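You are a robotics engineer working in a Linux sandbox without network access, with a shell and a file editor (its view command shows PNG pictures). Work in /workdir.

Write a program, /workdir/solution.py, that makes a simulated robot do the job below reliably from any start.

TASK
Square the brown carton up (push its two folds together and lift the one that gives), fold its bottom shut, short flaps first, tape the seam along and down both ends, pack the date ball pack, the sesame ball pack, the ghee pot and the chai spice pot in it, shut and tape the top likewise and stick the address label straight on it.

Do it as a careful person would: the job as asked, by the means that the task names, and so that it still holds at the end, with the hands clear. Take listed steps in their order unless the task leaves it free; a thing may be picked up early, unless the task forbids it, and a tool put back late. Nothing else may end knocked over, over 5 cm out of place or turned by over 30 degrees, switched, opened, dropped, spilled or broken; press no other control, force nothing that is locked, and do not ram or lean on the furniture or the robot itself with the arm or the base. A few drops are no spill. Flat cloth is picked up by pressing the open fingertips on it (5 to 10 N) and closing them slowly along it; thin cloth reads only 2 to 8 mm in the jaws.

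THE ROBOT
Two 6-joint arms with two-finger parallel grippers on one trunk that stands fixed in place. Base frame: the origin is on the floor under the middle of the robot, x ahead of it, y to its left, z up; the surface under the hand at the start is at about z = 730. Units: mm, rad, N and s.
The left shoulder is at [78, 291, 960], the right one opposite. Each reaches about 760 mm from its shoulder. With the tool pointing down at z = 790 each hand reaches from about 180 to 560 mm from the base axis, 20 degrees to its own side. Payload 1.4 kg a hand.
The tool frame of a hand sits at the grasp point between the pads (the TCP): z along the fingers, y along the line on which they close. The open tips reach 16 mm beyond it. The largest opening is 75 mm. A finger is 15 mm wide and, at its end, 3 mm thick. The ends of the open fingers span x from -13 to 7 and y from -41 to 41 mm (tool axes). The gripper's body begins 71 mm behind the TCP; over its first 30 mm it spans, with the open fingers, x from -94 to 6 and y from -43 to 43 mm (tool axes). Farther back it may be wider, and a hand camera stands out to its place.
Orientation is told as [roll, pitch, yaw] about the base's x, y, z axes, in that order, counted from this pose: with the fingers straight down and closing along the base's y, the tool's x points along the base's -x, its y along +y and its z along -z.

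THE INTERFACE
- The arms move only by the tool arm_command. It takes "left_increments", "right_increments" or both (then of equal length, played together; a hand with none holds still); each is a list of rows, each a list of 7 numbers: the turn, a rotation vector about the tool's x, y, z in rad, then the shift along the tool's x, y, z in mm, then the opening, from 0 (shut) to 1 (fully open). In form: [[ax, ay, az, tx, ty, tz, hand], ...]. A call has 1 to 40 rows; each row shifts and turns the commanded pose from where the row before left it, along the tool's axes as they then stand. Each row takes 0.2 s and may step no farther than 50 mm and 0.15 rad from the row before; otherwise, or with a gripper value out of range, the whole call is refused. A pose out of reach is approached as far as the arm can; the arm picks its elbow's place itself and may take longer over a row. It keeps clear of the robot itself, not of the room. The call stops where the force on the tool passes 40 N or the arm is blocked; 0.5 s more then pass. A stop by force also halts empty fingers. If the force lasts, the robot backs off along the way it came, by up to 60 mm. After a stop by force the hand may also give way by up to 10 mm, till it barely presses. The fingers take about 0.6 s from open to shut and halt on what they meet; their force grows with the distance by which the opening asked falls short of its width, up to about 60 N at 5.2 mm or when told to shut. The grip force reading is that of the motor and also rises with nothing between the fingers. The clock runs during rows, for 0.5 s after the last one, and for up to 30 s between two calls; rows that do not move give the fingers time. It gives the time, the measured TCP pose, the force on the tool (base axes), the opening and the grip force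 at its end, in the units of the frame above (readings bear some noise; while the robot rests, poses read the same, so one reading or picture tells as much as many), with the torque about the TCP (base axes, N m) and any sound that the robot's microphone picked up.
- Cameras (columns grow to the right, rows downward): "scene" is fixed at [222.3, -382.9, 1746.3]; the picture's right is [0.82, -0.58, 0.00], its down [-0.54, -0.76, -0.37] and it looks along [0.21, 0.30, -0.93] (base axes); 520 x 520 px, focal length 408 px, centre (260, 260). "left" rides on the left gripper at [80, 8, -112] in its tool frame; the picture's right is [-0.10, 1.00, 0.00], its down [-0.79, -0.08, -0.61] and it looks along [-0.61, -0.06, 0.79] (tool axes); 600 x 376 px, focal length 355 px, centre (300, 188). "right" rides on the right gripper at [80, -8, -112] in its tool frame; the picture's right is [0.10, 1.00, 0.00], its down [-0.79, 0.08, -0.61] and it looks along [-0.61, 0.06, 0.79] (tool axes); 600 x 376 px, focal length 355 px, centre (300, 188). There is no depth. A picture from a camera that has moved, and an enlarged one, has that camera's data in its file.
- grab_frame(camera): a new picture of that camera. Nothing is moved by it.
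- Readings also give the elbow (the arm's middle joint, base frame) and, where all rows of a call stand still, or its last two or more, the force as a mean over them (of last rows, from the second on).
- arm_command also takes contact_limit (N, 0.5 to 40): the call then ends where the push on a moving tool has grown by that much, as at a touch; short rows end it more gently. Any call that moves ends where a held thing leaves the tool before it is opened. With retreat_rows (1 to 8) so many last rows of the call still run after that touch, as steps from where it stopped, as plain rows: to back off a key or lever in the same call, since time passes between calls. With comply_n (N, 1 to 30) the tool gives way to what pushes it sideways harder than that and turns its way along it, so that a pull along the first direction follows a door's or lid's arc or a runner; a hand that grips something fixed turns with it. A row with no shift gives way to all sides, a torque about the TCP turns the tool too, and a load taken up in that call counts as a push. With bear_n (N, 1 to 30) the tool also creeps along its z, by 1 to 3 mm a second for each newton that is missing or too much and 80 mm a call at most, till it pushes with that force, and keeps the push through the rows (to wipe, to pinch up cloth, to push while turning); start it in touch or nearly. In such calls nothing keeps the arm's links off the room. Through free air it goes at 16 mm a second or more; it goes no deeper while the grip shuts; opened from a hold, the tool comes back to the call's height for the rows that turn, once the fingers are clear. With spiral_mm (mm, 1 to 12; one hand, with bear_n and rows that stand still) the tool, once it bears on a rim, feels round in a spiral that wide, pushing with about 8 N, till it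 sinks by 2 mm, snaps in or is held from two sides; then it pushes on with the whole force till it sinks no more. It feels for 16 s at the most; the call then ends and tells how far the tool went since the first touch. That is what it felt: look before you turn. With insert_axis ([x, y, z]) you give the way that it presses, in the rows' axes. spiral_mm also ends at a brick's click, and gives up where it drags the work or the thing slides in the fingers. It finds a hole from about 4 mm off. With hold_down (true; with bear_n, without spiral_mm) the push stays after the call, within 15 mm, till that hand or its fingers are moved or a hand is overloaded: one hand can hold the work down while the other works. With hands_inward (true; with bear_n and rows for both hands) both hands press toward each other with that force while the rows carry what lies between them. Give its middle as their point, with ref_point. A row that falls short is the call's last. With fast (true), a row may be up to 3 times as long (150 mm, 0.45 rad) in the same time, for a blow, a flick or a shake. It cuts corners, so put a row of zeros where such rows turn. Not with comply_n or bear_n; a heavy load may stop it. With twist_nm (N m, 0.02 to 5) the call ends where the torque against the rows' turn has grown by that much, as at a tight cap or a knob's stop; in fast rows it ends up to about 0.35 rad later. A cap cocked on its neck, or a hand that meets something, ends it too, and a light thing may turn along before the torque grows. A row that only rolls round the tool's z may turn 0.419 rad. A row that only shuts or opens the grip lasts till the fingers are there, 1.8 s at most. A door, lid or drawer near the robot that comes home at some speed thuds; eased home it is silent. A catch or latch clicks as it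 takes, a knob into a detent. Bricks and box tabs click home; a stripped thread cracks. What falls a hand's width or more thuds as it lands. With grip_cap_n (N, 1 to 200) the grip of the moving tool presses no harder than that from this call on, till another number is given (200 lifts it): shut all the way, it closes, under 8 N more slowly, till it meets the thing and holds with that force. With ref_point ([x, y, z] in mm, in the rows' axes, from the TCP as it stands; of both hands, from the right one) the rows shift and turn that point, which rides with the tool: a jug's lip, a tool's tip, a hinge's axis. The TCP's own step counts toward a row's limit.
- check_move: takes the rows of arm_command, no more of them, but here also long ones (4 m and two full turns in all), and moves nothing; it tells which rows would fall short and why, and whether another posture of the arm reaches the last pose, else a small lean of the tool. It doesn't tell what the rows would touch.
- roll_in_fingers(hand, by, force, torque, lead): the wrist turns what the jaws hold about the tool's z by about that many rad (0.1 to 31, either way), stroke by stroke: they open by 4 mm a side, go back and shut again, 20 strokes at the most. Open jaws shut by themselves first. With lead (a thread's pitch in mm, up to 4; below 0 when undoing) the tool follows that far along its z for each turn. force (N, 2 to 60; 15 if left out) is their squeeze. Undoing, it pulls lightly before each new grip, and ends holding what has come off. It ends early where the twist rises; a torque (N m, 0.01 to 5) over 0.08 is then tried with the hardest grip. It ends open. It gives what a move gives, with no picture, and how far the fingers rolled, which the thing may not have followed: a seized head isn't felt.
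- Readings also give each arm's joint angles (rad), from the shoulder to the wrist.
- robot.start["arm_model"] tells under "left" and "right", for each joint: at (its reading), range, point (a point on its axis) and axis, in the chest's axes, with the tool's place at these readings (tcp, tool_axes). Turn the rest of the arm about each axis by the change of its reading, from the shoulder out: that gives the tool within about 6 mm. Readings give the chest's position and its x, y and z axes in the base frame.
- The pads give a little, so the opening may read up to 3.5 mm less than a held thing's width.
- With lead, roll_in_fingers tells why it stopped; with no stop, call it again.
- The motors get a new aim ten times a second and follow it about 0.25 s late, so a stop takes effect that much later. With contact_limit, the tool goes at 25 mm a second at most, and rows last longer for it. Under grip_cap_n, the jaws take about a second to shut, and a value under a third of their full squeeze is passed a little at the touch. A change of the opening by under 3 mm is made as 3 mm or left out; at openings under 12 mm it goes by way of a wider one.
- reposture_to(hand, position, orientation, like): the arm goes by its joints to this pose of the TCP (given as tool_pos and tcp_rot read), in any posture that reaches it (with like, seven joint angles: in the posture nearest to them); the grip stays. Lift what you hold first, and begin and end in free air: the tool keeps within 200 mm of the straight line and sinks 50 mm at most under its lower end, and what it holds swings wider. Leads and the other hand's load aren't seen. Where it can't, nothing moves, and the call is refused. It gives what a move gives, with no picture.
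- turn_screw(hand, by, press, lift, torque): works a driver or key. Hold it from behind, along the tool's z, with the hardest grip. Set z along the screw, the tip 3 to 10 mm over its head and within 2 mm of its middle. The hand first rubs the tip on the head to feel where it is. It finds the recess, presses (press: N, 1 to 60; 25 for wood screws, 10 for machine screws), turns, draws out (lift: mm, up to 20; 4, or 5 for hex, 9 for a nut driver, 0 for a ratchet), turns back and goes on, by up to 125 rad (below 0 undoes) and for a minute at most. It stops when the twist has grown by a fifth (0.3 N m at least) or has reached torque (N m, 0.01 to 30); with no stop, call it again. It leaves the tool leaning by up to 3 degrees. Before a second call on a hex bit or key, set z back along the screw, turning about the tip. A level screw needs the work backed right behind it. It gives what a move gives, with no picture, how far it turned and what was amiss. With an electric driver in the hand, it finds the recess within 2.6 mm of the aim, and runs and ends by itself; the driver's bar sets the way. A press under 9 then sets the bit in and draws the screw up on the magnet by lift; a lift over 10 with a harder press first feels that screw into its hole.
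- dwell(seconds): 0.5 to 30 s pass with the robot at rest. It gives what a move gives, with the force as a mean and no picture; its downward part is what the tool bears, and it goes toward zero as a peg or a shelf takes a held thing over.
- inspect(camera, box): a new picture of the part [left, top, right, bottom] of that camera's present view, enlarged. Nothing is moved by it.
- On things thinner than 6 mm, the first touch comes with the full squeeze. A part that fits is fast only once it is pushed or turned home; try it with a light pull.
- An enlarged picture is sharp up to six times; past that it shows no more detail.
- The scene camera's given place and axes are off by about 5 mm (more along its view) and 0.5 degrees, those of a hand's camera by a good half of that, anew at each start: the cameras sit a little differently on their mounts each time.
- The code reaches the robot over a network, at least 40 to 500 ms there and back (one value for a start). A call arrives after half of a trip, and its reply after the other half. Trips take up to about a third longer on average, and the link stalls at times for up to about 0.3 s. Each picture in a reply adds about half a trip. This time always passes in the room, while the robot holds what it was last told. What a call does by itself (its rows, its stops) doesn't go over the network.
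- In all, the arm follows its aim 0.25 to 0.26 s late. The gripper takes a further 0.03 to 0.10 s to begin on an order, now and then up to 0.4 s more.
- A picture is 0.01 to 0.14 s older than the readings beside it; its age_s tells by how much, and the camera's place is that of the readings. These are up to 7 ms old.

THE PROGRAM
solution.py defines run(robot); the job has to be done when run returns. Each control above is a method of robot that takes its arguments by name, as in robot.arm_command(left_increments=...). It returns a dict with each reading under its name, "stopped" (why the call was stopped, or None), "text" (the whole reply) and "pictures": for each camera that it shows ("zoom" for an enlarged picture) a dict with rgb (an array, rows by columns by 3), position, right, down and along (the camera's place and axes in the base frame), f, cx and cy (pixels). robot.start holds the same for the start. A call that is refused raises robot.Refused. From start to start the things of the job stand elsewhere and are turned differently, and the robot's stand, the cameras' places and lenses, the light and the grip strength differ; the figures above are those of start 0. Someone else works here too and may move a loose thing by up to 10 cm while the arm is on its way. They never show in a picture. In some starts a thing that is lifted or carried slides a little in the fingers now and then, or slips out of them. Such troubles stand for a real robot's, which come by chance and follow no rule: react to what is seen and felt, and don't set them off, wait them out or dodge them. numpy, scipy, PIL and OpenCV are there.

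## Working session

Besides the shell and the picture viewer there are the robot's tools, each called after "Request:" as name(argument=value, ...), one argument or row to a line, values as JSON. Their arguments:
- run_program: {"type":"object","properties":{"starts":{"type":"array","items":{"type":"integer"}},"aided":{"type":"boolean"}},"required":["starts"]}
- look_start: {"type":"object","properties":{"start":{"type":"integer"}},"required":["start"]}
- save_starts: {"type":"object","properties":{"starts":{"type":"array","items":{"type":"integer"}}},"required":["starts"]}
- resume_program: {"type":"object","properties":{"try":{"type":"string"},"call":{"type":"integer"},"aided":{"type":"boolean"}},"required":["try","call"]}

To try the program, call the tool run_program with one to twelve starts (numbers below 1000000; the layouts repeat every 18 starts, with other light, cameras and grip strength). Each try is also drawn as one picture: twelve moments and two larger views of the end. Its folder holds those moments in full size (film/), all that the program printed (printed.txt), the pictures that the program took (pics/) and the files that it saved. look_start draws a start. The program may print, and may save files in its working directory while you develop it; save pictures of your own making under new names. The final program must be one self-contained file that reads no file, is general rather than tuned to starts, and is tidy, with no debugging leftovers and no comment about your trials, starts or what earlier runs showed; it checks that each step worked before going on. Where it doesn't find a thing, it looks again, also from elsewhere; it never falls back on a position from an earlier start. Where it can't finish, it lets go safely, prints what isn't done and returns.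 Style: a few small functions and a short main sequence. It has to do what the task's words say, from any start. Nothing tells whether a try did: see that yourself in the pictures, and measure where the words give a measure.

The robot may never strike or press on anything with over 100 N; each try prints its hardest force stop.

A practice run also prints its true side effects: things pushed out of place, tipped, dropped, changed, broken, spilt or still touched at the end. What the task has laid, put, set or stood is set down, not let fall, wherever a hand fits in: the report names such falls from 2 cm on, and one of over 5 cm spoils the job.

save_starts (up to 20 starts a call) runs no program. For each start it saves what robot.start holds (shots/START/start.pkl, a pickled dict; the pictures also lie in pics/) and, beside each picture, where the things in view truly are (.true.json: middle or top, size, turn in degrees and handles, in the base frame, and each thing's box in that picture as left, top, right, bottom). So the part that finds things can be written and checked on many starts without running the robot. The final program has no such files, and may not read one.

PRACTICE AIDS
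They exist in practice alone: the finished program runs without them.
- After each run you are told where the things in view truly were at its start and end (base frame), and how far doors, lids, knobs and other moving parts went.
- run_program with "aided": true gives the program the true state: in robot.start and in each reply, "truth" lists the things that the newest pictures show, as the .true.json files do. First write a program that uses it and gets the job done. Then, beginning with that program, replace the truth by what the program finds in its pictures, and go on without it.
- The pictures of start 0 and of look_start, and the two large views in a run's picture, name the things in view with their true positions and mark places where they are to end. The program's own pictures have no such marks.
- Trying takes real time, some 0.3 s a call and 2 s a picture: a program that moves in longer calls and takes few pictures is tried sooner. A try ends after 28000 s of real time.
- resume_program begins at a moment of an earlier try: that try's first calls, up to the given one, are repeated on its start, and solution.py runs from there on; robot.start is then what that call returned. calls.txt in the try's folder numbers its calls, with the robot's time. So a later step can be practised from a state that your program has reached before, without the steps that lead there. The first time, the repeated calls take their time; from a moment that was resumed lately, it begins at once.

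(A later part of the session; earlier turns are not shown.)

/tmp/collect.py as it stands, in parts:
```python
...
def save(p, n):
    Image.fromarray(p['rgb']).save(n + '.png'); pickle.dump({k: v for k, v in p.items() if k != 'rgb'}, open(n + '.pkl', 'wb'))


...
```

Request:
run_program(
  starts=[360,361,362,363,364,365,366,369,371,374,376,377],
  aided=true,
)

```text
start 360: the program ran to its end; ended at 1959 s after 1075 calls; force stops 0; side effects: none; picture: runs/117_start360/film.png
truly, at the start (base frame, mm): brown carton middle [407.0, -113.0, 732.0], turned -91.0 degrees; date ball pack middle [558.0, 227.0, 761.0], turned -75.0 degrees; brown carton inside top [362.0, -112.0, 808.0], turned -91.0 degrees; sesame ball pack middle [476.0, 205.0, 761.0], turned -75.0 degrees; ghee pot middle [373.0, 224.0, 763.0], turned -75.0 degrees; chai spice pot middle [396.0, 137.0, 761.0], turned -75.0 degrees; address label middle [694.0, -15.0, 805.0], turned -72.0 degrees; brown carton left bottom flap middle [323.0, -77.0, 738.0], turned to 0.0 degrees (shut 90.0, open 0.0); brown carton front bottom flap middle [318.0, -112.0, 732.0], turned to 0.0 degrees (shut 90.0, open 0.0); brown carton left wall middle [408.0, -78.0, 738.0], turned to 2.0 degrees (shut 90.0, open 0.0); order board middle [461.0, 201.0, 736.0], turned -75.0 degrees; brown carton back bottom flap middle [316.0, -262.0, 741.0], turned to 0.0 degrees (shut 90.0, open 0.0); brown carton left top flap middle [493.0, -79.0, 738.0], turned to 0.0 degrees (shut 90.0, open 0.0); brown carton back wall middle [405.0, -263.0, 741.0], turned to 178.0 degrees (shut 90.0, open 0.0); brown carton front top flap middle [496.0, -115.0, 732.0], turned to 0.0 degrees (shut 90.0,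 open 0.0); brown carton back top flap middle [493.0, -265.0, 741.0], turned to 0.0 degrees (shut 90.0, open 0.0)
truly, at the end (base frame, mm): brown carton middle [489.0, -34.0, 782.0], turned -42.0 degrees; address label middle [455.0, -65.0, 835.0], turned -131.0 degrees; order board middle [461.0, 201.0, 736.0], turned -75.0 degrees; brown carton left wall middle [357.0, -19.0, 782.0], turned to 87.5 degrees (shut 90.0, open 0.0); brown carton left top flap middle [386.0, -43.0, 829.0], turned to 89.8 degrees (shut 90.0, open 0.0); brown carton front top flap middle [464.0, -63.0, 833.0], turned to 90.2 degrees (shut 90.0, open 0.0)
truly, parts that move: brown carton left bottom flap turns from 90 (shut) to 0 (open) degrees: 0 at the start, 0 to 105.8 on the way, 89.7 at the end; brown carton front bottom flap turns from 90 (shut) to 0 (open) degrees: 0 at the start, -3 to 90.7 on the way, 90 at the end; brown carton left wall turns from 90 (shut) to 0 (open) degrees: 2 at the start, 2 to 135 on the way, 87.5 at the end; brown carton back bottom flap turns from 90 (shut) to 0 (open) degrees: 0 at the start, -1.5 to 90.4 on the way, 90 at the end; brown carton left top flap turns from 90 (shut) to 0 (open) degrees: 0 at the start, 0 to 97.8 on the way, 89.8 at the end; brown carton back wall turns from 90 (shut) to 0 (open) degrees: 178 at the start, 45 to 178 on the way, 92.5 at the end; brown carton front top flap turns from 90 (shut) to 0 (open) degrees: 0 at the start, -0.1 to 90.3 on the way, 90.2 at the end; brown carton back top flap turns from 90 (shut) to 0 (open) degrees: 0 at the start, -2.9 to 90.4 on the way, 89.9 at the end
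  FAILED #16 @713 the chai spice pot has slipped from the fingers ['pack:1830', 'grasp:1559', 'go:787', 'move:744', 'heed:763']
END 22 @ 1075

start 361: the program ran to its end; ended at 2239 s after 1165 calls; force stops 0; side effects: none; picture: runs/117_start361/film.png
truly, at the start (base frame, mm): brown carton middle [327.0, -235.0, 732.0], turned -92.0 degrees; date ball pack middle [380.0, 35.0, 761.0], turned -148.0 degrees; brown carton inside top [282.0, -233.0, 808.0], turned -92.0 degrees; sesame ball pack middle [335.0, 106.0, 761.0], turned -148.0 degrees; ghee pot middle [322.0, 211.0, 763.0], turned -148.0 degrees; chai spice pot middle [246.0, 163.0, 761.0], turned -148.0 degrees; address label middle [587.0, -53.0, 805.0], turned -93.0 degrees; brown carton left wall middle [328.0, -199.0, 738.0], turned to 2.0 degrees (shut 90.0, open 0.0); brown carton left top flap middle [413.0, -202.0, 738.0], turned to 0.0 degrees (shut 90.0, open 0.0); brown carton front top flap middle [416.0, -238.0, 732.0], turned to 0.0 degrees (shut 90.0, open 0.0); order board middle [327.0, 119.0, 736.0], turned -148.0 degrees; brown carton left bottom flap middle [243.0, -196.0, 738.0], turned to 0.0 degrees (shut 90.0, open 0.0); brown carton front bottom flap middle [238.0, -231.0, 732.0], turned to 0.0 degrees (shut 90.0, open 0.0); brown carton back wall middle [322.0, -384.0, 741.0], turned to 178.0 degrees (shut 90.0, open 0.0); brown carton back top flap middle [410.0, -388.0, 741.0], turned to 0.0 degrees (shut 90.0, open 0.0); brown carton back bottom flap middle [233.0, -381.0, 741.0], turned to 0.0 degrees (shut 90.0, open 0.0)
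truly, at the end (base frame, mm): brown carton middle [469.0, -215.0, 782.0], turned -60.0 degrees; address label middle [427.0, -236.0, 835.0], turned -149.0 degrees; order board middle [327.0, 119.0, 736.0], turned -148.0 degrees
truly, parts that move: brown carton left wall turns from 90 (shut) to 0 (open) degrees: 2 at the start, 2 to 135 on the way, 87.4 at the end; brown carton left top flap turns from 90 (shut) to 0 (open) degrees: 0 at the start, 0 to 97.8 on the way, 89.8 at the end; brown carton front top flap turns from 90 (shut) to 0 (open) degrees: 0 at the start, -0.3 to 90.3 on the way, 90.1 at the end; brown carton left bottom flap turns from 90 (shut) to 0 (open) degrees: 0 at the start, 0 to 109.5 on the way, 89.7 at the end; brown carton front bottom flap turns from 90 (shut) to 0 (open) degrees: 0 at the start, -2 to 90.8 on the way, 90 at the end; brown carton back wall turns from 90 (shut) to 0 (open) degrees: 178 at the start, 45 to 178 on the way, 92.6 at the end; brown carton back top flap turns from 90 (shut) to 0 (open) degrees: 0 at the start, -0.9 to 90.3 on the way, 89.8 at the end; brown carton back bottom flap turns from 90 (shut) to 0 (open) degrees: 0 at the start, -2 to 90.3 on the way, 90 at the end
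END 22 @ 1165

start 362: the program ran to its end; ended at 2041 s after 1142 calls; force stops 0; side effects: none; picture: runs/117_start362/film.png
truly, at the start (base frame, mm): brown carton middle [380.0, -145.0, 732.0], turned -90.0 degrees; date ball pack middle [314.0, 105.0, 761.0], turned 176.0 degrees; brown carton inside top [335.0, -145.0, 808.0], turned -90.0 degrees; sesame ball pack middle [319.0, 190.0, 761.0], turned 176.0 degrees; ghee pot middle [370.0, 282.0, 763.0], turned 176.0 degrees; chai spice pot middle [280.0, 288.0, 761.0], turned 176.0 degrees; address label middle [594.0, -20.0, 805.0], turned -90.0 degrees; brown carton left bottom flap middle [295.0, -110.0, 738.0], turned to 0.0 degrees (shut 90.0, open 0.0); brown carton left wall middle [380.0, -110.0, 738.0], turned to 2.0 degrees (shut 90.0, open 0.0); brown carton front bottom flap middle [291.0, -145.0, 732.0], turned to 0.0 degrees (shut 90.0, open 0.0); brown carton left top flap middle [465.0, -110.0, 738.0], turned to 0.0 degrees (shut 90.0, open 0.0); brown carton front top flap middle [469.0, -145.0, 732.0], turned to 0.0 degrees (shut 90.0, open 0.0); order board middle [320.0, 205.0, 736.0], turned 176.0 degrees; brown carton back bottom flap middle [291.0, -295.0, 741.0], turned to 0.0 degrees (shut 90.0, open 0.0); brown carton back wall middle [380.0, -295.0, 741.0], turned to 178.0 degrees (shut 90.0, open 0.0); brown carton back top flap middle [469.0, -295.0, 741.0], turned to 0.0 degrees (shut 90.0, open 0.0)
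truly, at the end (base frame, mm): brown carton middle [507.0, -88.0, 782.0], turned -47.0 degrees; address label middle [469.0, -115.0, 835.0], turned -138.0 degrees; order board middle [320.0, 205.0, 736.0], turned 176.0 degrees; brown carton left wall middle [374.0, -57.0, 782.0], turned to 90.2 degrees (shut 90.0, open 0.0)
truly, parts that move: brown carton left bottom flap turns from 90 (shut) to 0 (open) degrees: 0 at the start, 0 to 103.3 on the way, 89.7 at the end; brown carton left wall turns from 90 (shut) to 0 (open) degrees: 2 at the start, 2 to 135 on the way, 90.2 at the end; brown carton front bottom flap turns from 90 (shut) to 0 (open) degrees: 0 at the start, -3.1 to 90.6 on the way, 90 at the end; brown carton left top flap turns from 90 (shut) to 0 (open) degrees: 0 at the start, 0 to 97.8 on the way, 89.8 at the end; brown carton front top flap turns from 90 (shut) to 0 (open) degrees: 0 at the start, 0 to 90.3 on the way, 90.1 at the end; brown carton back bottom flap turns from 90 (shut) to 0 (open) degrees: 0 at the start, -2.6 to 90.3 on the way, 90 at the end; brown carton back wall turns from 90 (shut) to 0 (open) degrees: 178 at the start, 45 to 178 on the way, 89.8 at the end; brown carton back top flap turns from 90 (shut) to 0 (open) degrees: 0 at the start, -3 to 90.5 on the way, 89.8 at the end
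  FAILED #18 @895 the tape is not heard to run ['tape_seam:1735', 'listen:1729']
END 22 @ 1142

start 363: the program ran to its end; ended at 2122 s after 1166 calls; force stops 0; side effects: none; picture: runs/117_start363/film.png
truly, at the start (base frame, mm): brown carton middle [362.0, -220.0, 732.0], turned -112.0 degrees; date ball pack middle [320.0, 30.0, 761.0], turned -167.0 degrees; brown carton inside top [321.0, -204.0, 808.0], turned -112.0 degrees; sesame ball pack middle [301.0, 113.0, 761.0], turned -167.0 degrees; ghee pot middle [324.0, 216.0, 763.0], turned -167.0 degrees; chai spice pot middle [236.0, 196.0, 761.0], turned -167.0 degrees; address label middle [545.0, -45.0, 805.0], turned -102.0 degrees; order board middle [297.0, 128.0, 736.0], turned -167.0 degrees; brown carton left bottom flap middle [297.0, -156.0, 738.0], turned to 0.0 degrees (shut 90.0, open 0.0); brown carton front bottom flap middle [280.0, -187.0, 732.0], turned to 0.0 degrees (shut 90.0, open 0.0); brown carton left wall middle [375.0, -188.0, 738.0], turned to 2.0 degrees (shut 90.0, open 0.0); brown carton back bottom flap middle [224.0, -326.0, 741.0], turned to 0.0 degrees (shut 90.0, open 0.0); brown carton left top flap middle [454.0, -219.0, 738.0], turned to 0.0 degrees (shut 90.0, open 0.0); brown carton front top flap middle [445.0, -253.0, 732.0], turned to 0.0 degrees (shut 90.0, open 0.0); brown carton back wall middle [306.0, -359.0, 741.0], turned to 178.0 degrees (shut 90.0, open 0.0); label feeder middle [570.0, -51.0, 767.0], turned -102.0 degrees
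truly, at the end (base frame, mm): brown carton middle [491.0, -157.0, 782.0], turned -52.0 degrees; address label middle [453.0, -186.0, 835.0], turned -142.0 degrees; order board middle [297.0, 128.0, 736.0], turned -167.0 degrees
truly, parts that move: brown carton left bottom flap turns from 90 (shut) to 0 (open) degrees: 0 at the start, 0 to 107 on the way, 89.7 at the end; brown carton front bottom flap turns from 90 (shut) to 0 (open) degrees: 0 at the start, -5.7 to 90.7 on the way, 90 at the end; brown carton left wall turns from 90 (shut) to 0 (open) degrees: 2 at the start, 2 to 135 on the way, 87.5 at the end; brown carton back bottom flap turns from 90 (shut) to 0 (open) degrees: 0 at the start, -5.6 to 90.3 on the way, 90 at the end; brown carton left top flap turns from 90 (shut) to 0 (open) degrees: 0 at the start, 0 to 101.9 on the way, 89.8 at the end; brown carton front top flap turns from 90 (shut) to 0 (open) degrees: 0 at the start, -0.5 to 90.3 on the way, 90.1 at the end; brown carton back wall turns from 90 (shut) to 0 (open) degrees: 178 at the start, 45 to 178 on the way, 92.5 at the end; brown carton back top flap turns from 90 (shut) to 0 (open) degrees: 0 at the start, -1.6 to 90.4 on the way, 89.8 at the end
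END 22 @ 1166

start 364: the program ran to its end; ended at 2022 s after 1120 calls; force stops 0; side effects: none; picture: runs/117_start364/film.png
truly, at the start (base frame, mm): brown carton middle [423.0, -140.0, 732.0], turned -67.0 degrees; date ball pack middle [316.0, 215.0, 761.0], turned 68.0 degrees; brown carton inside top [382.0, -158.0, 808.0], turned -67.0 degrees; sesame ball pack middle [395.0, 184.0, 761.0], turned 68.0 degrees; ghee pot middle [466.0, 106.0, 763.0], turned 68.0 degrees; chai spice pot middle [500.0, 190.0, 761.0], turned 68.0 degrees; address label middle [636.0, -29.0, 805.0], turned -90.0 degrees; brown carton left bottom flap middle [331.0, -141.0, 738.0], turned to 0.0 degrees (shut 90.0, open 0.0); brown carton front bottom flap middle [342.0, -175.0, 732.0], turned to 0.0 degrees (shut 90.0, open 0.0); brown carton left wall middle [409.0, -108.0, 738.0], turned to 2.0 degrees (shut 90.0, open 0.0); brown carton back bottom flap middle [401.0, -313.0, 741.0], turned to 0.0 degrees (shut 90.0, open 0.0); brown carton left top flap middle [487.0, -74.0, 738.0], turned to 0.0 degrees (shut 90.0, open 0.0); brown carton front top flap middle [505.0, -105.0, 732.0], turned to 0.0 degrees (shut 90.0, open 0.0); brown carton back wall middle [483.0, -277.0, 741.0], turned to 178.0 degrees (shut 90.0, open 0.0); order board middle [409.0, 178.0, 736.0], turned 68.0 degrees; brown carton back top flap middle [564.0, -242.0, 741.0], turned to 0.0 degrees (shut 90.0, open 0.0)
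truly, at the end (base frame, mm): brown carton middle [500.0, -41.0, 782.0], turned -43.0 degrees; address label middle [461.0, -71.0, 835.0], turned -133.0 degrees; order board middle [409.0, 178.0, 736.0], turned 68.0 degrees; brown carton left wall middle [369.0, -22.0, 782.0], turned to 87.4 degrees (shut 90.0, open 0.0); brown carton left top flap middle [398.0, -47.0, 829.0], turned to 89.9 degrees (shut 90.0, open 0.0)
truly, parts that move: brown carton left bottom flap turns from 90 (shut) to 0 (open) degrees: 0 at the start, 0 to 106.1 on the way, 89.7 at the end; brown carton front bottom flap turns from 90 (shut) to 0 (open) degrees: 0 at the start, -3.3 to 90.6 on the way, 90 at the end; brown carton left wall turns from 90 (shut) to 0 (open) degrees: 2 at the start, 2 to 135 on the way, 87.4 at the end; brown carton back bottom flap turns from 90 (shut) to 0 (open) degrees: 0 at the start, -2.2 to 90.3 on the way, 90 at the end; brown carton left top flap turns from 90 (shut) to 0 (open) degrees: 0 at the start, 0 to 97.9 on the way, 89.9 at the end; brown carton front top flap turns from 90 (shut) to 0 (open) degrees: 0 at the start, -0.4 to 90.3 on the way, 90.2 at the end; brown carton back wall turns from 90 (shut) to 0 (open) degrees: 178 at the start, 45 to 178 on the way, 92.6 at the end; brown carton back top flap turns from 90 (shut) to 0 (open) degrees: 0 at the start, -0.4 to 90.4 on the way, 89.9 at the end
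  FAILED #11 @610 it does not stand that way up ['turn_over:1360', 'stand:1352']
END 22 @ 1120

start 365: the program ran to its end; ended at 667 s after 252 calls; force stops 0; side effects: none; picture: runs/117_start365/film.png
truly, at the start (base frame, mm): brown carton middle [472.0, -166.0, 732.0], turned -95.0 degrees; date ball pack middle [667.0, 158.0, 761.0], turned -115.0 degrees; brown carton inside top [427.0, -162.0, 808.0], turned -95.0 degrees; sesame ball pack middle [590.0, 194.0, 761.0], turned -115.0 degrees; ghee pot middle [523.0, 275.0, 763.0], turned -115.0 degrees; chai spice pot middle [485.0, 194.0, 761.0], turned -115.0 degrees; address label middle [744.0, -22.0, 805.0], turned -88.0 degrees; brown carton left bottom flap middle [390.0, -123.0, 738.0], turned to 0.0 degrees (shut 90.0, open 0.0); brown carton front bottom flap middle [383.0, -158.0, 732.0], turned to 0.0 degrees (shut 90.0, open 0.0); order board middle [576.0, 200.0, 736.0], turned -115.0 degrees; brown carton back bottom flap middle [369.0, -307.0, 741.0], turned to 0.0 degrees (shut 90.0, open 0.0); brown carton left wall middle [475.0, -131.0, 738.0], turned to 2.0 degrees (shut 90.0, open 0.0); brown carton right bottom flap middle [370.0, -343.0, 734.0], turned to -0.0 degrees (shut 90.0, open 0.0); brown carton back wall middle [458.0, -316.0, 741.0], turned to 178.0 degrees (shut 90.0, open 0.0); brown carton left top flap middle [560.0, -139.0, 738.0], turned to 0.0 degrees (shut 90.0, open 0.0); brown carton right wall middle [454.0, -351.0, 734.0], turned to 2.0 degrees (shut 90.0, open 0.0)
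truly, at the end (base frame, mm): brown carton middle [468.0, -192.0, 732.0], turned -95.0 degrees; date ball pack middle [667.0, 158.0, 761.0], turned -115.0 degrees; brown carton inside top [424.0, -188.0, 808.0], turned -95.0 degrees; sesame ball pack middle [590.0, 194.0, 761.0], turned -115.0 degrees; ghee pot middle [523.0, 275.0, 763.0], turned -115.0 degrees; chai spice pot middle [485.0, 194.0, 761.0], turned -115.0 degrees; address label middle [744.0, -22.0, 805.0], turned -88.0 degrees; red tape gun middle [479.0, -567.0, 759.0], turned 0.0 degrees; brown carton right wall middle [458.0, -306.0, 809.0], turned to 88.2 degrees (shut 90.0, open 0.0); brown carton right top flap middle [543.0, -313.0, 808.0], turned to -0.0 degrees (shut 90.0, open 0.0); brown carton right bottom flap middle [373.0, -298.0, 808.0], turned to -0.0 degrees (shut 90.0, open 0.0); order board middle [576.0, 200.0, 736.0], turned -115.0 degrees; carton leaflet middle [755.0, -334.0, 863.0], turned -89.0 degrees; brown carton back wall middle [468.0, -197.0, 885.0], turned to 91.8 degrees (shut 90.0, open 0.0); brown carton back top flap middle [556.0, -205.0, 885.0], turned to 0.0 degrees (shut 90.0, open 0.0)
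truly, parts that move: brown carton left bottom flap turns from 90 (shut) to 0 (open) degrees: 0 at the start, 0 to 0 on the way, 0 at the end; brown carton front bottom flap turns from 90 (shut) to 0 (open) degrees: 0 at the start, 0 to 0.1 on the way, 0.1 at the end; brown carton back bottom flap turns from 90 (shut) to 0 (open) degrees: 0 at the start, 0 to 0 on the way, 0 at the end; brown carton left wall turns from 90 (shut) to 0 (open) degrees: 2 at the start, 2 to 135 on the way, 88.2 at the end; brown carton right bottom flap turns from 90 (shut) to 0 (open) degrees: -0 at the start, -0 to -0 on the way, -0 at the end; brown carton back wall turns from 90 (shut) to 0 (open) degrees: 178 at the start, 45 to 178 on the way, 91.8 at the end; brown carton left top flap turns from 90 (shut) to 0 (open) degrees: 0 at the start, 0 to 0.3 on the way, 0.3 at the end; brown carton right wall turns from 90 (shut) to 0 (open) degrees: 2 at the start, 2 to 135 on the way, 88.2 at the end
  FAILED #3 @164 the tape gun does not stay in its place ['turn_gun:1621', 'move_gun:1592', 'pick_gun:1584', 'approach:967']
  FAILED #3 @193 the tape gun does not stay in its place ['turn_gun:1621', 'move_gun:1592', 'pick_gun:1584', 'approach:967']
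  FAILED #3 @222 the tape gun does not stay in its place ['turn_gun:1621', 'move_gun:1592', 'pick_gun:1584', 'approach:967']
  FAILED #3 @251 the tape gun does not stay in its place ['turn_gun:1621', 'move_gun:1592', 'pick_gun:1584', 'approach:967']

start 366: the program ran to its end; ended at 1601 s after 748 calls; force stops 0; side effects: post dates is still touched; picture: runs/117_start366/film.png
truly, at the start (base frame, mm): date ball pack middle [455.0, 229.0, 761.0], turned -12.0 degrees; brown carton inside top [306.0, -179.0, 808.0], turned -81.0 degrees; sesame ball pack middle [437.0, 146.0, 761.0], turned -12.0 degrees; ghee pot middle [373.0, 62.0, 763.0], turned -12.0 degrees; chai spice pot middle [462.0, 43.0, 761.0], turned -12.0 degrees; address label middle [635.0, -10.0, 805.0], turned -70.0 degrees; brown carton left wall middle [344.0, -137.0, 738.0], turned to 2.0 degrees (shut 90.0, open 0.0); brown carton left bottom flap middle [261.0, -151.0, 738.0], turned to 0.0 degrees (shut 90.0, open 0.0); brown carton front bottom flap middle [262.0, -187.0, 732.0], turned to 0.0 degrees (shut 90.0, open 0.0); brown carton left top flap middle [428.0, -123.0, 738.0], turned to 0.0 degrees (shut 90.0, open 0.0); brown carton front top flap middle [438.0, -157.0, 732.0], turned to 0.0 degrees (shut 90.0, open 0.0); brown carton back wall middle [375.0, -320.0, 741.0], turned to 178.0 degrees (shut 90.0, open 0.0); brown carton back bottom flap middle [287.0, -334.0, 741.0], turned to 0.0 degrees (shut 90.0, open 0.0); brown carton back top flap middle [462.0, -305.0, 741.0], turned to 0.0 degrees (shut 90.0, open 0.0); brown carton right wall middle [381.0, -355.0, 734.0], turned to 2.0 degrees (shut 90.0, open 0.0); brown carton right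 bottom flap middle [297.0, -368.0, 734.0], turned to -0.0 degrees (shut 90.0, open 0.0)
truly, at the end (base frame, mm): brown carton middle [406.0, -91.0, 782.0], turned -56.0 degrees; date ball pack middle [651.0, 175.0, 749.0], turned -4.0 degrees; sesame ball pack middle [437.0, 168.0, 761.0], turned 6.0 degrees; address label middle [635.0, -10.0, 805.0], turned -70.0 degrees; label feeder middle [660.0, -1.0, 767.0], turned -70.0 degrees; order board middle [434.0, 131.0, 736.0], turned -12.0 degrees; brown carton front top flap middle [405.0, -91.0, 871.0], turned to 1.4 degrees (shut 90.0, open 0.0); brown carton front bottom flap middle [374.0, -112.0, 732.0], turned to 89.9 degrees (shut 90.0, open 0.0)
truly, parts that move: brown carton left wall turns from 90 (shut) to 0 (open) degrees: 2 at the start, 2 to 135 on the way, 87.4 at the end; brown carton left bottom flap turns from 90 (shut) to 0 (open) degrees: 0 at the start, 0 to 110.4 on the way, 89.7 at the end; brown carton front bottom flap turns from 90 (shut) to 0 (open) degrees: 0 at the start, -2 to 90.9 on the way, 89.9 at the end; brown carton left top flap turns from 90 (shut) to 0 (open) degrees: 0 at the start, 0 to 4.3 on the way, 0.8 at the end; brown carton front top flap turns from 90 (shut) to 0 (open) degrees: 0 at the start, -0.7 to 3.9 on the way, 1.4 at the end; brown carton back wall turns from 90 (shut) to 0 (open) degrees: 178 at the start, 45 to 178 on the way, 92.6 at the end; brown carton back bottom flap turns from 90 (shut) to 0 (open) degrees: 0 at the start, -2.5 to 90.3 on the way, 89.8 at the end; brown carton back top flap turns from 90 (shut) to 0 (open) degrees: 0 at the start, -0.7 to 2.7 on the way, 1.2 at the end
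  FAILED #3 @184 the tape gun has slipped from the fingers ['turn_gun:1621', 'move_gun:1592', 'pick_gun:1587', 'grasp:1559', 'go:787', 'move:744', 'heed:763']
  FAILED #12 @640 a hand is held up ['pack:1832', 'follow:815']
  FAILED #12 @720 the date ball pack is not in the fingers ['pack:1830', 'grasp:1554']
  FAILED #12 @747 the date ball pack is not in the fingers ['pack:1830', 'grasp:1554']

start 369: the program ran to its end; ended at 1941 s after 1048 calls; force stops 0; side effects: none; picture: runs/117_start369/film.png
truly, at the start (base frame, mm): brown carton middle [411.0, -243.0, 732.0], turned -75.0 degrees; date ball pack middle [329.0, 112.0, 761.0], turned 102.0 degrees; brown carton inside top [368.0, -255.0, 808.0], turned -75.0 degrees; sesame ball pack middle [412.0, 130.0, 761.0], turned 102.0 degrees; ghee pot middle [515.0, 107.0, 763.0], turned 102.0 degrees; chai spice pot middle [495.0, 195.0, 761.0], turned 102.0 degrees; address label middle [679.0, -27.0, 805.0], turned -90.0 degrees; brown carton left bottom flap middle [320.0, -232.0, 738.0], turned to 0.0 degrees (shut 90.0, open 0.0); brown carton left wall middle [402.0, -209.0, 738.0], turned to 2.0 degrees (shut 90.0, open 0.0); brown carton front bottom flap middle [325.0, -266.0, 732.0], turned to 0.0 degrees (shut 90.0, open 0.0); brown carton left top flap middle [484.0, -187.0, 738.0], turned to 0.0 degrees (shut 90.0, open 0.0); brown carton front top flap middle [497.0, -220.0, 732.0], turned to 0.0 degrees (shut 90.0, open 0.0); brown carton back bottom flap middle [365.0, -411.0, 741.0], turned to 0.0 degrees (shut 90.0, open 0.0); brown carton back wall middle [450.0, -388.0, 741.0], turned to 178.0 degrees (shut 90.0, open 0.0); brown carton back top flap middle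 [536.0, -365.0, 741.0], turned to 0.0 degrees (shut 90.0, open 0.0); order board middle [427.0, 134.0, 736.0], turned 102.0 degrees
truly, at the end (base frame, mm): brown carton middle [494.0, -39.0, 782.0], turned -45.0 degrees; address label middle [457.0, -69.0, 835.0], turned -135.0 degrees; order board middle [427.0, 134.0, 736.0], turned 102.0 degrees; brown carton left wall middle [363.0, -17.0, 782.0], turned to 87.4 degrees (shut 90.0, open 0.0); brown carton left top flap middle [391.0, -42.0, 829.0], turned to 89.8 degrees (shut 90.0, open 0.0); brown carton front top flap middle [467.0, -66.0, 833.0], turned to 90.2 degrees (shut 90.0, open 0.0)
truly, parts that move: brown carton left bottom flap turns from 90 (shut) to 0 (open) degrees: 0 at the start, 0 to 102.4 on the way, 89.7 at the end; brown carton left wall turns from 90 (shut) to 0 (open) degrees: 2 at the start, 2 to 135 on the way, 87.4 at the end; brown carton front bottom flap turns from 90 (shut) to 0 (open) degrees: 0 at the start, -3 to 90.5 on the way, 90 at the end; brown carton left top flap turns from 90 (shut) to 0 (open) degrees: 0 at the start, 0 to 97.8 on the way, 89.8 at the end; brown carton front top flap turns from 90 (shut) to 0 (open) degrees: 0 at the start, -0.2 to 90.3 on the way, 90.2 at the end; brown carton back bottom flap turns from 90 (shut) to 0 (open) degrees: 0 at the start, -2.3 to 90.3 on the way, 90 at the end; brown carton back wall turns from 90 (shut) to 0 (open) degrees: 178 at the start, 45 to 178 on the way, 92.6 at the end; brown carton back top flap turns from 90 (shut) to 0 (open) degrees: 0 at the start, -1.6 to 90.4 on the way, 89.9 at the end
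END 22 @ 1048

start 371: the program ran to its end; ended at 2147 s after 1103 calls; force stops 0; side effects: none; picture: runs/117_start371/film.png
truly, at the start (base frame, mm): brown carton middle [407.0, -137.0, 732.0], turned -106.0 degrees; date ball pack middle [251.0, 169.0, 761.0], turned 71.0 degrees; brown carton inside top [364.0, -124.0, 808.0], turned -106.0 degrees; sesame ball pack middle [331.0, 141.0, 761.0], turned 71.0 degrees; ghee pot middle [406.0, 67.0, 763.0], turned 71.0 degrees; chai spice pot middle [435.0, 152.0, 761.0], turned 71.0 degrees; address label middle [587.0, -12.0, 805.0], turned -69.0 degrees; brown carton left bottom flap middle [335.0, -80.0, 738.0], turned to 0.0 degrees (shut 90.0, open 0.0); brown carton front bottom flap middle [322.0, -112.0, 732.0], turned to 0.0 degrees (shut 90.0, open 0.0); brown carton left wall middle [417.0, -103.0, 738.0], turned to 2.0 degrees (shut 90.0, open 0.0); brown carton back bottom flap middle [281.0, -257.0, 741.0], turned to 0.0 degrees (shut 90.0, open 0.0); order board middle [345.0, 136.0, 736.0], turned 71.0 degrees; brown carton back wall middle [366.0, -281.0, 741.0], turned to 178.0 degrees (shut 90.0, open 0.0); brown carton left top flap middle [498.0, -126.0, 738.0], turned to 0.0 degrees (shut 90.0, open 0.0); brown carton front top flap middle [493.0, -161.0, 732.0], turned to 0.0 degrees (shut 90.0, open 0.0); brown carton back top flap middle [452.0, -305.0, 741.0], turned to 0.0 degrees (shut 90.0, open 0.0)
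truly, at the end (base frame, mm): brown carton middle [491.0, -84.0, 782.0], turned -47.0 degrees; address label middle [453.0, -115.0, 835.0], turned -136.0 degrees; order board middle [345.0, 136.0, 736.0], turned 71.0 degrees; brown carton left wall middle [360.0, -57.0, 782.0], turned to 88.4 degrees (shut 90.0, open 0.0); brown carton left top flap middle [387.0, -84.0, 829.0], turned to 89.8 degrees (shut 90.0, open 0.0)
truly, parts that move: brown carton left bottom flap turns from 90 (shut) to 0 (open) degrees: 0 at the start, 0 to 106.3 on the way, 89.7 at the end; brown carton front bottom flap turns from 90 (shut) to 0 (open) degrees: 0 at the start, -2.5 to 90.7 on the way, 90 at the end; brown carton left wall turns from 90 (shut) to 0 (open) degrees: 2 at the start, 2 to 135 on the way, 88.4 at the end; brown carton back bottom flap turns from 90 (shut) to 0 (open) degrees: 0 at the start, -2.4 to 90.3 on the way, 90 at the end; brown carton back wall turns from 90 (shut) to 0 (open) degrees: 178 at the start, 45 to 178 on the way, 91.6 at the end; brown carton left top flap turns from 90 (shut) to 0 (open) degrees: 0 at the start, 0 to 100.6 on the way, 89.8 at the end; brown carton front top flap turns from 90 (shut) to 0 (open) degrees: 0 at the start, -0.4 to 90.3 on the way, 90.2 at the end; brown carton back top flap turns from 90 (shut) to 0 (open) degrees: 0 at the start, -4.6 to 90.6 on the way, 89.9 at the end
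END 22 @ 1103

start 374: the program ran to its end; ended at 2158 s after 1062 calls; force stops 0; side effects: none; picture: runs/117_start374/film.png
truly, at the start (base frame, mm): brown carton middle [504.0, -93.0, 732.0], turned -77.0 degrees; date ball pack middle [522.0, 321.0, 761.0], turned -16.0 degrees; brown carton inside top [461.0, -104.0, 808.0], turned -77.0 degrees; sesame ball pack middle [499.0, 239.0, 761.0], turned -16.0 degrees; ghee pot middle [429.0, 161.0, 763.0], turned -16.0 degrees; chai spice pot middle [516.0, 136.0, 761.0], turned -16.0 degrees; address label middle [694.0, 30.0, 805.0], turned -79.0 degrees; brown carton left bottom flap middle [414.0, -79.0, 738.0], turned to 0.0 degrees (shut 90.0, open 0.0); brown carton front bottom flap middle [418.0, -114.0, 732.0], turned to 0.0 degrees (shut 90.0, open 0.0); order board middle [495.0, 225.0, 736.0], turned -16.0 degrees; brown carton left wall middle [496.0, -59.0, 738.0], turned to 2.0 degrees (shut 90.0, open 0.0); brown carton back bottom flap middle [452.0, -260.0, 741.0], turned to 0.0 degrees (shut 90.0, open 0.0); brown carton left top flap middle [579.0, -40.0, 738.0], turned to 0.0 degrees (shut 90.0, open 0.0); brown carton back wall middle [539.0, -239.0, 741.0], turned to 178.0 degrees (shut 90.0, open 0.0); brown carton front top flap middle [591.0, -73.0, 732.0], turned to 0.0 degrees (shut 90.0, open 0.0); brown carton back top flap middle [625.0, -219.0, 741.0], turned to 0.0 degrees (shut 90.0, open 0.0)
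truly, at the end (base frame, mm): brown carton middle [489.0, -38.0, 782.0], turned -43.0 degrees; address label middle [452.0, -69.0, 835.0], turned -133.0 degrees; order board middle [495.0, 225.0, 736.0], turned -16.0 degrees; brown carton left wall middle [357.0, -20.0, 782.0], turned to 87.4 degrees (shut 90.0, open 0.0); brown carton left top flap middle [386.0, -45.0, 829.0], turned to 89.8 degrees (shut 90.0, open 0.0); brown carton front top flap middle [463.0, -66.0, 833.0], turned to 90.2 degrees (shut 90.0, open 0.0)
truly, parts that move: brown carton left bottom flap turns from 90 (shut) to 0 (open) degrees: 0 at the start, 0 to 103.5 on the way, 89.7 at the end; brown carton front bottom flap turns from 90 (shut) to 0 (open) degrees: 0 at the start, -2.9 to 90.6 on the way, 90 at the end; brown carton left wall turns from 90 (shut) to 0 (open) degrees: 2 at the start, 2 to 135 on the way, 87.4 at the end; brown carton back bottom flap turns from 90 (shut) to 0 (open) degrees: 0 at the start, -2.9 to 90.3 on the way, 90 at the end; brown carton left top flap turns from 90 (shut) to 0 (open) degrees: 0 at the start, 0 to 97.9 on the way, 89.8 at the end; brown carton back wall turns from 90 (shut) to 0 (open) degrees: 178 at the start, 45 to 178 on the way, 92.6 at the end; brown carton front top flap turns from 90 (shut) to 0 (open) degrees: 0 at the start, -0.4 to 90.3 on the way, 90.2 at the end; brown carton back top flap turns from 90 (shut) to 0 (open) degrees: 0 at the start, -0.3 to 90.4 on the way, 89.8 at the end
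END 22 @ 1062

start 376: the program ran to its end; ended at 2429 s after 1267 calls; force stops 0; side effects: none; picture: runs/117_start376/film.png
truly, at the start (base frame, mm): brown carton middle [393.0, -279.0, 732.0], turned -104.0 degrees; date ball pack middle [405.0, 150.0, 761.0], turned 22.0 degrees; brown carton inside top [350.0, -268.0, 808.0], turned -104.0 degrees; sesame ball pack middle [437.0, 71.0, 761.0], turned 22.0 degrees; ghee pot middle [432.0, -34.0, 763.0], turned 22.0 degrees; chai spice pot middle [515.0, 1.0, 761.0], turned 22.0 degrees; address label middle [634.0, -97.0, 805.0], turned -101.0 degrees; brown carton left bottom flap middle [319.0, -224.0, 738.0], turned to 0.0 degrees (shut 90.0, open 0.0); brown carton front bottom flap middle [307.0, -257.0, 732.0], turned to 0.0 degrees (shut 90.0, open 0.0); order board middle [443.0, 57.0, 736.0], turned 22.0 degrees; brown carton left wall middle [401.0, -245.0, 738.0], turned to 2.0 degrees (shut 90.0, open 0.0); brown carton back bottom flap middle [270.0, -403.0, 741.0], turned to 0.0 degrees (shut 90.0, open 0.0); brown carton back wall middle [357.0, -424.0, 741.0], turned to 178.0 degrees (shut 90.0, open 0.0); brown carton left top flap middle [484.0, -265.0, 738.0], turned to 0.0 degrees (shut 90.0, open 0.0); brown carton front top flap middle [479.0, -300.0, 732.0], turned to 0.0 degrees (shut 90.0, open 0.0); brown carton back top flap middle [443.0, -446.0, 741.0], turned to 0.0 degrees (shut 90.0, open 0.0)
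truly, at the end (base frame, mm): brown carton middle [525.0, -186.0, 782.0], turned -55.0 degrees; address label middle [484.0, -209.0, 835.0], turned -144.0 degrees; order board middle [443.0, 57.0, 736.0], turned 22.0 degrees
truly, parts that move: brown carton left bottom flap turns from 90 (shut) to 0 (open) degrees: 0 at the start, 0 to 119.3 on the way, 89.7 at the end; brown carton front bottom flap turns from 90 (shut) to 0 (open) degrees: 0 at the start, -3.3 to 91.1 on the way, 90 at the end; brown carton left wall turns from 90 (shut) to 0 (open) degrees: 2 at the start, 2 to 135 on the way, 87.4 at the end; brown carton back bottom flap turns from 90 (shut) to 0 (open) degrees: 0 at the start, -1.4 to 90.3 on the way, 90 at the end; brown carton back wall turns from 90 (shut) to 0 (open) degrees: 178 at the start, 45 to 178 on the way, 92.6 at the end; brown carton left top flap turns from 90 (shut) to 0 (open) degrees: 0 at the start, 0 to 97.8 on the way, 89.9 at the end; brown carton front top flap turns from 90 (shut) to 0 (open) degrees: 0 at the start, -7.1 to 90.3 on the way, 90.2 at the end; brown carton back top flap turns from 90 (shut) to 0 (open) degrees: 0 at the start, -2.2 to 90.5 on the way, 89.8 at the end
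  FAILED #9 @440 a hand is held up ['fold_shut:1542', 'fold_far_flap:1527', 'follow:815']
  FAILED #10 @487 the tape is not heard to run ['tape_seam:1735', 'listen:1729']
END 22 @ 1267

start 377: the program ran to its end; ended at 2034 s after 1131 calls; force stops 0; side effects: none; picture: runs/117_start377/film.png
truly, at the start (base frame, mm): brown carton middle [480.0, -203.0, 732.0], turned -85.0 degrees; date ball pack middle [356.0, 173.0, 761.0], turned 39.0 degrees; brown carton inside top [436.0, -207.0, 808.0], turned -85.0 degrees; sesame ball pack middle [410.0, 107.0, 761.0], turned 39.0 degrees; ghee pot middle [434.0, 5.0, 763.0], turned 39.0 degrees; chai spice pot middle [504.0, 62.0, 761.0], turned 39.0 degrees; address label middle [663.0, -50.0, 805.0], turned -102.0 degrees; brown carton left bottom flap middle [393.0, -175.0, 738.0], turned to 0.0 degrees (shut 90.0, open 0.0); brown carton front bottom flap middle [392.0, -210.0, 732.0], turned to 0.0 degrees (shut 90.0, open 0.0); brown carton back bottom flap middle [404.0, -360.0, 741.0], turned to 0.0 degrees (shut 90.0, open 0.0); brown carton left wall middle [477.0, -168.0, 738.0], turned to 2.0 degrees (shut 90.0, open 0.0); brown carton back wall middle [493.0, -353.0, 741.0], turned to 178.0 degrees (shut 90.0, open 0.0); brown carton left top flap middle [562.0, -161.0, 738.0], turned to 0.0 degrees (shut 90.0, open 0.0); order board middle [419.0, 96.0, 736.0], turned 39.0 degrees; brown carton front top flap middle [569.0, -196.0, 732.0], turned to 0.0 degrees (shut 90.0, open 0.0); brown carton back top flap middle [581.0, -345.0, 741.0], turned to 0.0 degrees (shut 90.0, open 0.0)
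truly, at the end (base frame, mm): brown carton middle [495.0, -162.0, 782.0], turned -50.0 degrees; address label middle [461.0, -190.0, 835.0], turned -139.0 degrees; order board middle [419.0, 96.0, 736.0], turned 39.0 degrees
truly, parts that move: brown carton left bottom flap turns from 90 (shut) to 0 (open) degrees: 0 at the start, 0 to 106.1 on the way, 89.7 at the end; brown carton front bottom flap turns from 90 (shut) to 0 (open) degrees: 0 at the start, -2.3 to 90.6 on the way, 90 at the end; brown carton back bottom flap turns from 90 (shut) to 0 (open) degrees: 0 at the start, -1.4 to 90.3 on the way, 90 at the end; brown carton left wall turns from 90 (shut) to 0 (open) degrees: 2 at the start, 2 to 135 on the way, 87.4 at the end; brown carton back wall turns from 90 (shut) to 0 (open) degrees: 178 at the start, 45 to 178 on the way, 92.6 at the end; brown carton left top flap turns from 90 (shut) to 0 (open) degrees: 0 at the start, 0 to 98.2 on the way, 89.8 at the end; brown carton front top flap turns from 90 (shut) to 0 (open) degrees: 0 at the start, -0.4 to 90.3 on the way, 90.1 at the end; brown carton back top flap turns from 90 (shut) to 0 (open) degrees: 0 at the start, -1.3 to 90.4 on the way, 89.8 at the end
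END 22 @ 1131
```

```bash
cd /workdir; sed -n '/^#2 /,$p' runs/117_start365/log.txt | cut -c1-200 | head -30; echo ------; sed -n '/^#11 /,$p' runs/117_start366/log.txt | cut -c1-220; ls runs/117_start365/*.jpg | tr '\n' ' '; ls runs/117_start366/f*.png
```

```text
#2 square the carton up @83 t350 cpu 24 m 0.11 s 7 g 56 
  T 140 s2 c[ 468 -195  809] d[0 4 0] r[1 0 0] w88.2 up[0 -0 0 0] dn[0 ? ? 0]
  see 145 tape g sure 2.3 [ 486 -575  759    9] moved [-22  18   0 -46]
  see 150 tape g sure 0.9 [ 484 -568  759    2] moved [-2  6  0 -7] NOT FOUND
  see 152 tape g sure 1.1 [ 490 -580  759   20] moved [ 4 -4  0 12]
  see 157 tape g sure 1.4 [ 483 -572  759    6] moved [ -8   8   0 -15]
  see 162 tape g sure 0.9 [ 486 -568  759    2] moved [ 2  4  0 -4] NOT FOUND
  see 164 tape g sure 1.1 [ 508 -593  759   55] moved [ 25 -22   0  50]
  FAILED #3 @164 the tape gun does not stay in its place ['turn_gun:1621', 'move_gun:1592', 'pick_gun:1584', 'approach:967']
    164  l [303.1 325.5 968.9] e [-0.6 -0.1 -1.1] [-0.1 -0.  -0.1] F [0.2 0.  1. ] o 5.9
    164  r [ -27.2 -528.6  968.7] e [ 4.6 -1.4 -1.3] [ 0.1 -0.3  0.4] F [-0.5  0.2  1.2] o 54.9
Trouble while trying to lay the tape gun ready: the tape gun does not stay in its place
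  see 174 tape g sure 2.3 [ 488 -572  759    8] moved [-20  22   0 -47]
  see 179 tape g sure 0.9 [ 484 -566  759    2] moved [-4  5  0 -6] NOT FOUND
  see 181 tape g sure 1.1 [ 508 -593  759   55] moved [ 20 -22   0  47]
  see 186 tape g sure 2.2 [ 485 -573  759    6] moved [-22  20   0 -49]
  see 191 tape g sure 0.9 [ 486 -568  759    2] moved [ 1  6  0 -3] NOT FOUND
  see 193 tape g sure 1.2 [ 486 -570  759    4] moved [ 1  4  0 -2]
  FAILED #3 @193 the tape gun does not stay in its place ['turn_gun:1621', 'move_gun:1592', 'pick_gun:1584', 'approach:967']
    193  l [303.8 326.4 969.4] e [ 0.1  0.8 -0.6] [-0.2  0.1  0. ] F [ 0.2 -0.   0.5] o 5.9
    193  r [ -28.  -528.   968.2] e [ 3.8 -0.8 -1.8] [ 0.1 -0.1  0.2] F [-0.3  0.2  1.6] o 54.9
Trouble while trying to lay the tape gun ready: the tape gun does not stay in its place
  see 203 tape g sure 0.8 [ 484 -567  759    3] moved [-2  2  0 -1] NOT FOUND
  see 205 tape g sure 1.1 [ 490 -579  759   19] moved [  4 -10   0  16]
  see 210 tape g sure 1.3 [ 486 -569  759    4] moved [ -5  10   0 -15]
  see 215 tape g sure 1.0 [ 486 -568  759    2] moved [ 1  2  0 -2] NOT FOUND
  see 217 tape g sure 1.1 [ 490 -579  759   19] moved [  5 -10   0  15]
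  see 222 tape g sure 1.4 [ 484 -570  759    4] moved [ -6  10   0 -15]
  FAILED #3 @222 the tape gun does not stay in its place ['turn_gun:1621', 'move_gun:1592', 'pick_gun:1584', 'approach:967']
    222  l [304.1 326.3 968.6] e [ 0.4  0.7 -1.4] [-0.1  0.1 -0.2] F [ 0.2 -0.1  1.1] o 5.9
------
#11 turn the carton over @559 t1279 cpu 21 m 0.11 s 5 g 36 
  see 590 carton sure 2.6 [ 434 -220  782  122] moved [ 1 -1  0  0]
  see 597 carton sure 1.6 [ 433 -219  782  121] moved [ 0  1  0 -1]
  T 597  c[ 436 -218  783] d[ 0 -3  1] r[0 0 1] w87.4 up[1 0 ? ?] dn[90 92 90 90]
  see 609 carton sure 2.9 [ 339 -128  782  130] moved [ 2 -2  0  1]
  T 609  c[ 343 -128  782] d[-2 -3  0] r[0 0 1] w87.4 up[1 ? ? 0] dn[? ? ? ?]
  see 614 date b sure 2.2 [452 228 761 -12] moved [0 0 0 0] true-seen [3 1 0] -0
  grip 619 41.4 tilt 39 az -12 yaw -12 e [-1.4 -0.1 -2.3]
  !! 635 stopped in row 2 (left hand): the arm was blocked (hand on something outside); the commanded pose is now the measured one
  FAILED #12 @640 a hand is held up ['pack:1832', 'follow:815']
    640  l [ 378.1 -220.1  868. ] e [ 20.4 -25.2  45.6] [-7.6 -5.8  0.1] F [-2.9  1.5 -8.1] o 41.1
    640  r [ -32.  -527.   969.4] e [-0.2  0.2 -0.6] [-0.2 -0.1  0.2] F [0.  0.1 0.5] o 0.0
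  T 641 f640 c[ 265 -260  782] d[-54 141   0] r[  0   0 -23] w87.4 up[1 0 1 2] dn[90 92 ? 90]
Trouble while trying to pack the date ball pack: a hand is held up
  !! 646 stopped in row 5 (left hand): the arm was blocked; the commanded pose is now the measured one
  !! 650 stopped in row 11 (left hand): the held thing left the tool; the commanded pose is now the measured one
Trouble while trying to pack the date ball pack: the date ball pack has slipped from the fingers
  see 657 carton sure 2.5 [ 262 -260  782  107] moved [ -76 -131    0  -23]
  T 657  c[ 266 -259  782] d[ 0 -3  0] r[0 0 1] w87.4 up[? 0 1 ?] dn[? 92 90 ?]
  see 664 carton sure 1.8 [ 260 -258  782  107] moved [-2  2  0  0]
  T 664  c[ 267 -258  783] d[-3 -6  1] r[0 0 0] w87.4 up[1 0 ? ?] dn[90 92 90 90]
  see 676 carton sure 2.8 [ 340 -126  782  131] moved [-2  0  0  2]
  T 676  c[ 344 -127  782] d[-2 -3  0] r[0 0 2] w87.4 up[1 ? ? 1] dn[? ? ? ?]
  see 683 carton sure 1.9 [ 340 -128  782  131] moved [ 0 -1  0  0]
  T 683  c[ 344 -128  783] d[-3 -2  1] r[0 0 1] w87.4 up[1 0 ? ?] dn[90 92 90 90]
  see 696 carton sure 2.9 [ 341 -136  782  124] moved [ 2 -4  0  1]
  T 696  c[ 344 -135  782] d[-1 -3  0] r[-1  0  1] w87.4 up[1 ? ? 1] dn[? ? ? ?]
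  see 701 date b sure 0.7 [ 578  126  761 -102] moved [117 -98   0 -88] true-seen [ 61  43 -12] 3 NOT FOUND
  see 703 date b sure 0.9 [ 580  142  761 -105] moved [119 -82   0 -91] true-seen [ 59  27 -12] 6 NOT FOUND
  see 704 date b sure 3.0 [630 147 761  -9] moved [168 -77   0   5] true-seen [  9  22 -12] 0
  see 709 date b sure 1.8 [629 147 761 -11] moved [-1  0  0 -1] true-seen [ 10  22 -12] 2
  grip 718 0.0 tilt 39 az -11 yaw -11 e [11.4 -2.9 13.3]
  FAILED #12 @720 the date ball pack is not in the fingers ['pack:1830', 'grasp:1554']
    720  l [679.8 124.6 784.7] e [ 10.7 -14.9  13.2] [-2.2 -3.2 -1.6] F [ 1.   0.6 -6.1] o 66.7
    720  r [ -32.2 -531.7  968.9] e [-0.4 -4.6 -1.1] [-0.3 -0.3 -0. ] F [-0.2  0.3  0.4] o 0.0
  T 721 f720 c[ 344 -135  783] d[ 0 -3  1] r[-1  0  1] w87.4 up[1 ? ? 1] dn[90 92 ? 90]
Trouble while trying to pack the date ball pack: the date ball pack is not in the fingers
  see 726 carton sure 2.9 [ 341 -136  782  124] moved [0 0 0 0]
  T 726  c[ 344 -135  782] d[-1 -3  0] r[-1  0  1] w87.4 up[1 ? ? 1] dn[? ? ? ?]
  see 731 date b sure 1.8 [639 147 761  -7] moved [10  0  0  4] true-seen [ 11  22 -12] 0
  see 736 date b sure 2.0 [640 147 761  -8] moved [ 1  0  0 -1] true-seen [ 10  22 -12] 1
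  grip 745 0.0 tilt 46 az -8 yaw -8 e [10.3 -2.6 13.5]
  FAILED #12 @747 the date ball pack is not in the fingers ['pack:1830', 'grasp:1554']
    747  l [689.7 134.7 784. ] e [10.5 -6.5 14.1] [-1.3 -3.1 -0.4] F [-0.8  0.3 -4.5] o 67.2
    747  r [ -31.8 -526.8  970. ] e [0.  0.4 0. ] [ 0.4 -0.3 -0. ] F [-0.2 -0.2 -0.1] o 0.0
  T 748 f747 c[ 344 -135  783] d[ 0 -3  1] r[0 0 1] wNone up[? ? ? 1] dn[90 ? ? 90]
#12 pack the date ball pack @589 t1601 cpu 50 m 0.08 s -3l[ 358 -195  822] g 6l[ 363 -190  906] 
runs/117_start365/fit139.jpg runs/117_start365/fit145.jpg runs/117_start365/fit150.jpg runs/117_start365/fit152.jpg runs/117_start365/fit157.jpg runs/117_start365/fit162.jpg runs/117_start365/fit164.jpg runs/117_start365/fit174.jpg runs/117_start365/fit179.jpg runs/117_start365/fit181.jpg runs/117_start365/fit186.jpg runs/117_start365/fit191.jpg runs/117_start365/fit193.jpg runs/117_start365/fit203.jpg runs/117_start365/fit205.jpg runs/117_start365/fit210.jpg runs/117_start365/fit215.jpg runs/117_start365/fit217.jpg runs/117_start365/fit222.jpg runs/117_start365/fit232.jpg runs/117_start365/fit234.jpg runs/117_start365/fit239.jpg runs/117_start365/fit244.jpg runs/117_start365/fit246.jpg runs/117_start365/fit251.jpg runs/117_start365/fit3.jpg runs/117_start365/fit4.jpg runs/117_start365/fit5.jpg runs/117_start365/fit6.jpg runs/117_start365/fit73.jpg runs/117_start365/fit74.jpg runs/117_start365/fit75.jpg runs/117_start365/fit76.jpg runs/117_start365/fit77.jpg runs/117_start365/fit78.jpg runs/117_start365/fit79.jpg runs/117_start365/fit80.jpg runs/117_start365/fit81.jpg runs/117_start365/fit90.jpg runs/117_start366/f184.png
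runs/117_start366/f640.png
runs/117_start366/f720.png
runs/117_start366/f747.png
runs/117_start366/film.png
```

```bash
cd /workdir && sed -n '/^#0 /q;p' runs/117_start365/log.txt | cut -c1-150 | tail -8; sed -n '/^#0 /,/^#2 /p' runs/117_start365/log.txt | cut -c1-150; python3 - <<'E'
from PIL import Image
import numpy as np
d='runs/117_start365/'
ims=[Image.open(d+f'fit{n}.jpg') for n in (78,150,152,164)]
W=1450; out=Image.new('RGB',(W,800)); x=y=0
for im in ims:
    if x+im.width>W: x=0;y+=400
    out.paste(im,(x,y)); x+=im.width
out.save('v/a.png')
E
```

```text
  see 75 date b sure 1.8 [ 675  158  761 -115] moved [ 5 18  0  1] true-seen [-8  0  0] 0
  see 76 sesame sure 2.3 [ 598  194  761 -115] moved [ 4 19  0  0] true-seen [-8  0  0] 0
  see 77 carton sure 3.0 [ 469 -241  740   -6] moved [ 49 -11   0  -6]
  T 77  []
  see 78 tape g sure 1.1 [ 508 -593  759   55] moved [ 88 -43   0  55]
  see 79 board sure 3.1 [585 202 736  64] moved [-52  26   0  64] true-seen [-9 -2  0] 1
  see 80 ghee p sure 4.4 [532 276 763   0] moved [-105  100    0    0] true-seen [-9 -1  0] -25
  see 81 chai s sure 2.8 [494 195 761   0] moved [-143   19    0    0] true-seen [-8 -1  0] -25
#0 find the things @0 t217 cpu 36 m 0.05r[ 311 -159  999] s 999 g 22 
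  T 82 s0 []
#1 make room beside the carton @82 t217 cpu 0 m 9.00 s 999 g 999 
  T 83 s1 []
  see 90 carton sure 1.8 [ 470 -240  740   -5] moved [0 1 0 1]
  T 90  [('', ([472.0, -166.0, 732.0], -95.0)), ('left', 2.0)]
  see 139 carton sure 1.9 [ 466 -270  740   -5] moved [ -4 -30   0   0] best 2 90 of [280, 277, 319, 290, 243, 169, 179, 235, 163, 170, 154, 171, 141,
  T 139  [('', ([468.0, -192.0, 732.0], -95.0)), ('left', 88.2)]
#2 square the carton up @83 t350 cpu 24 m 0.11 s 7 g 56 
```

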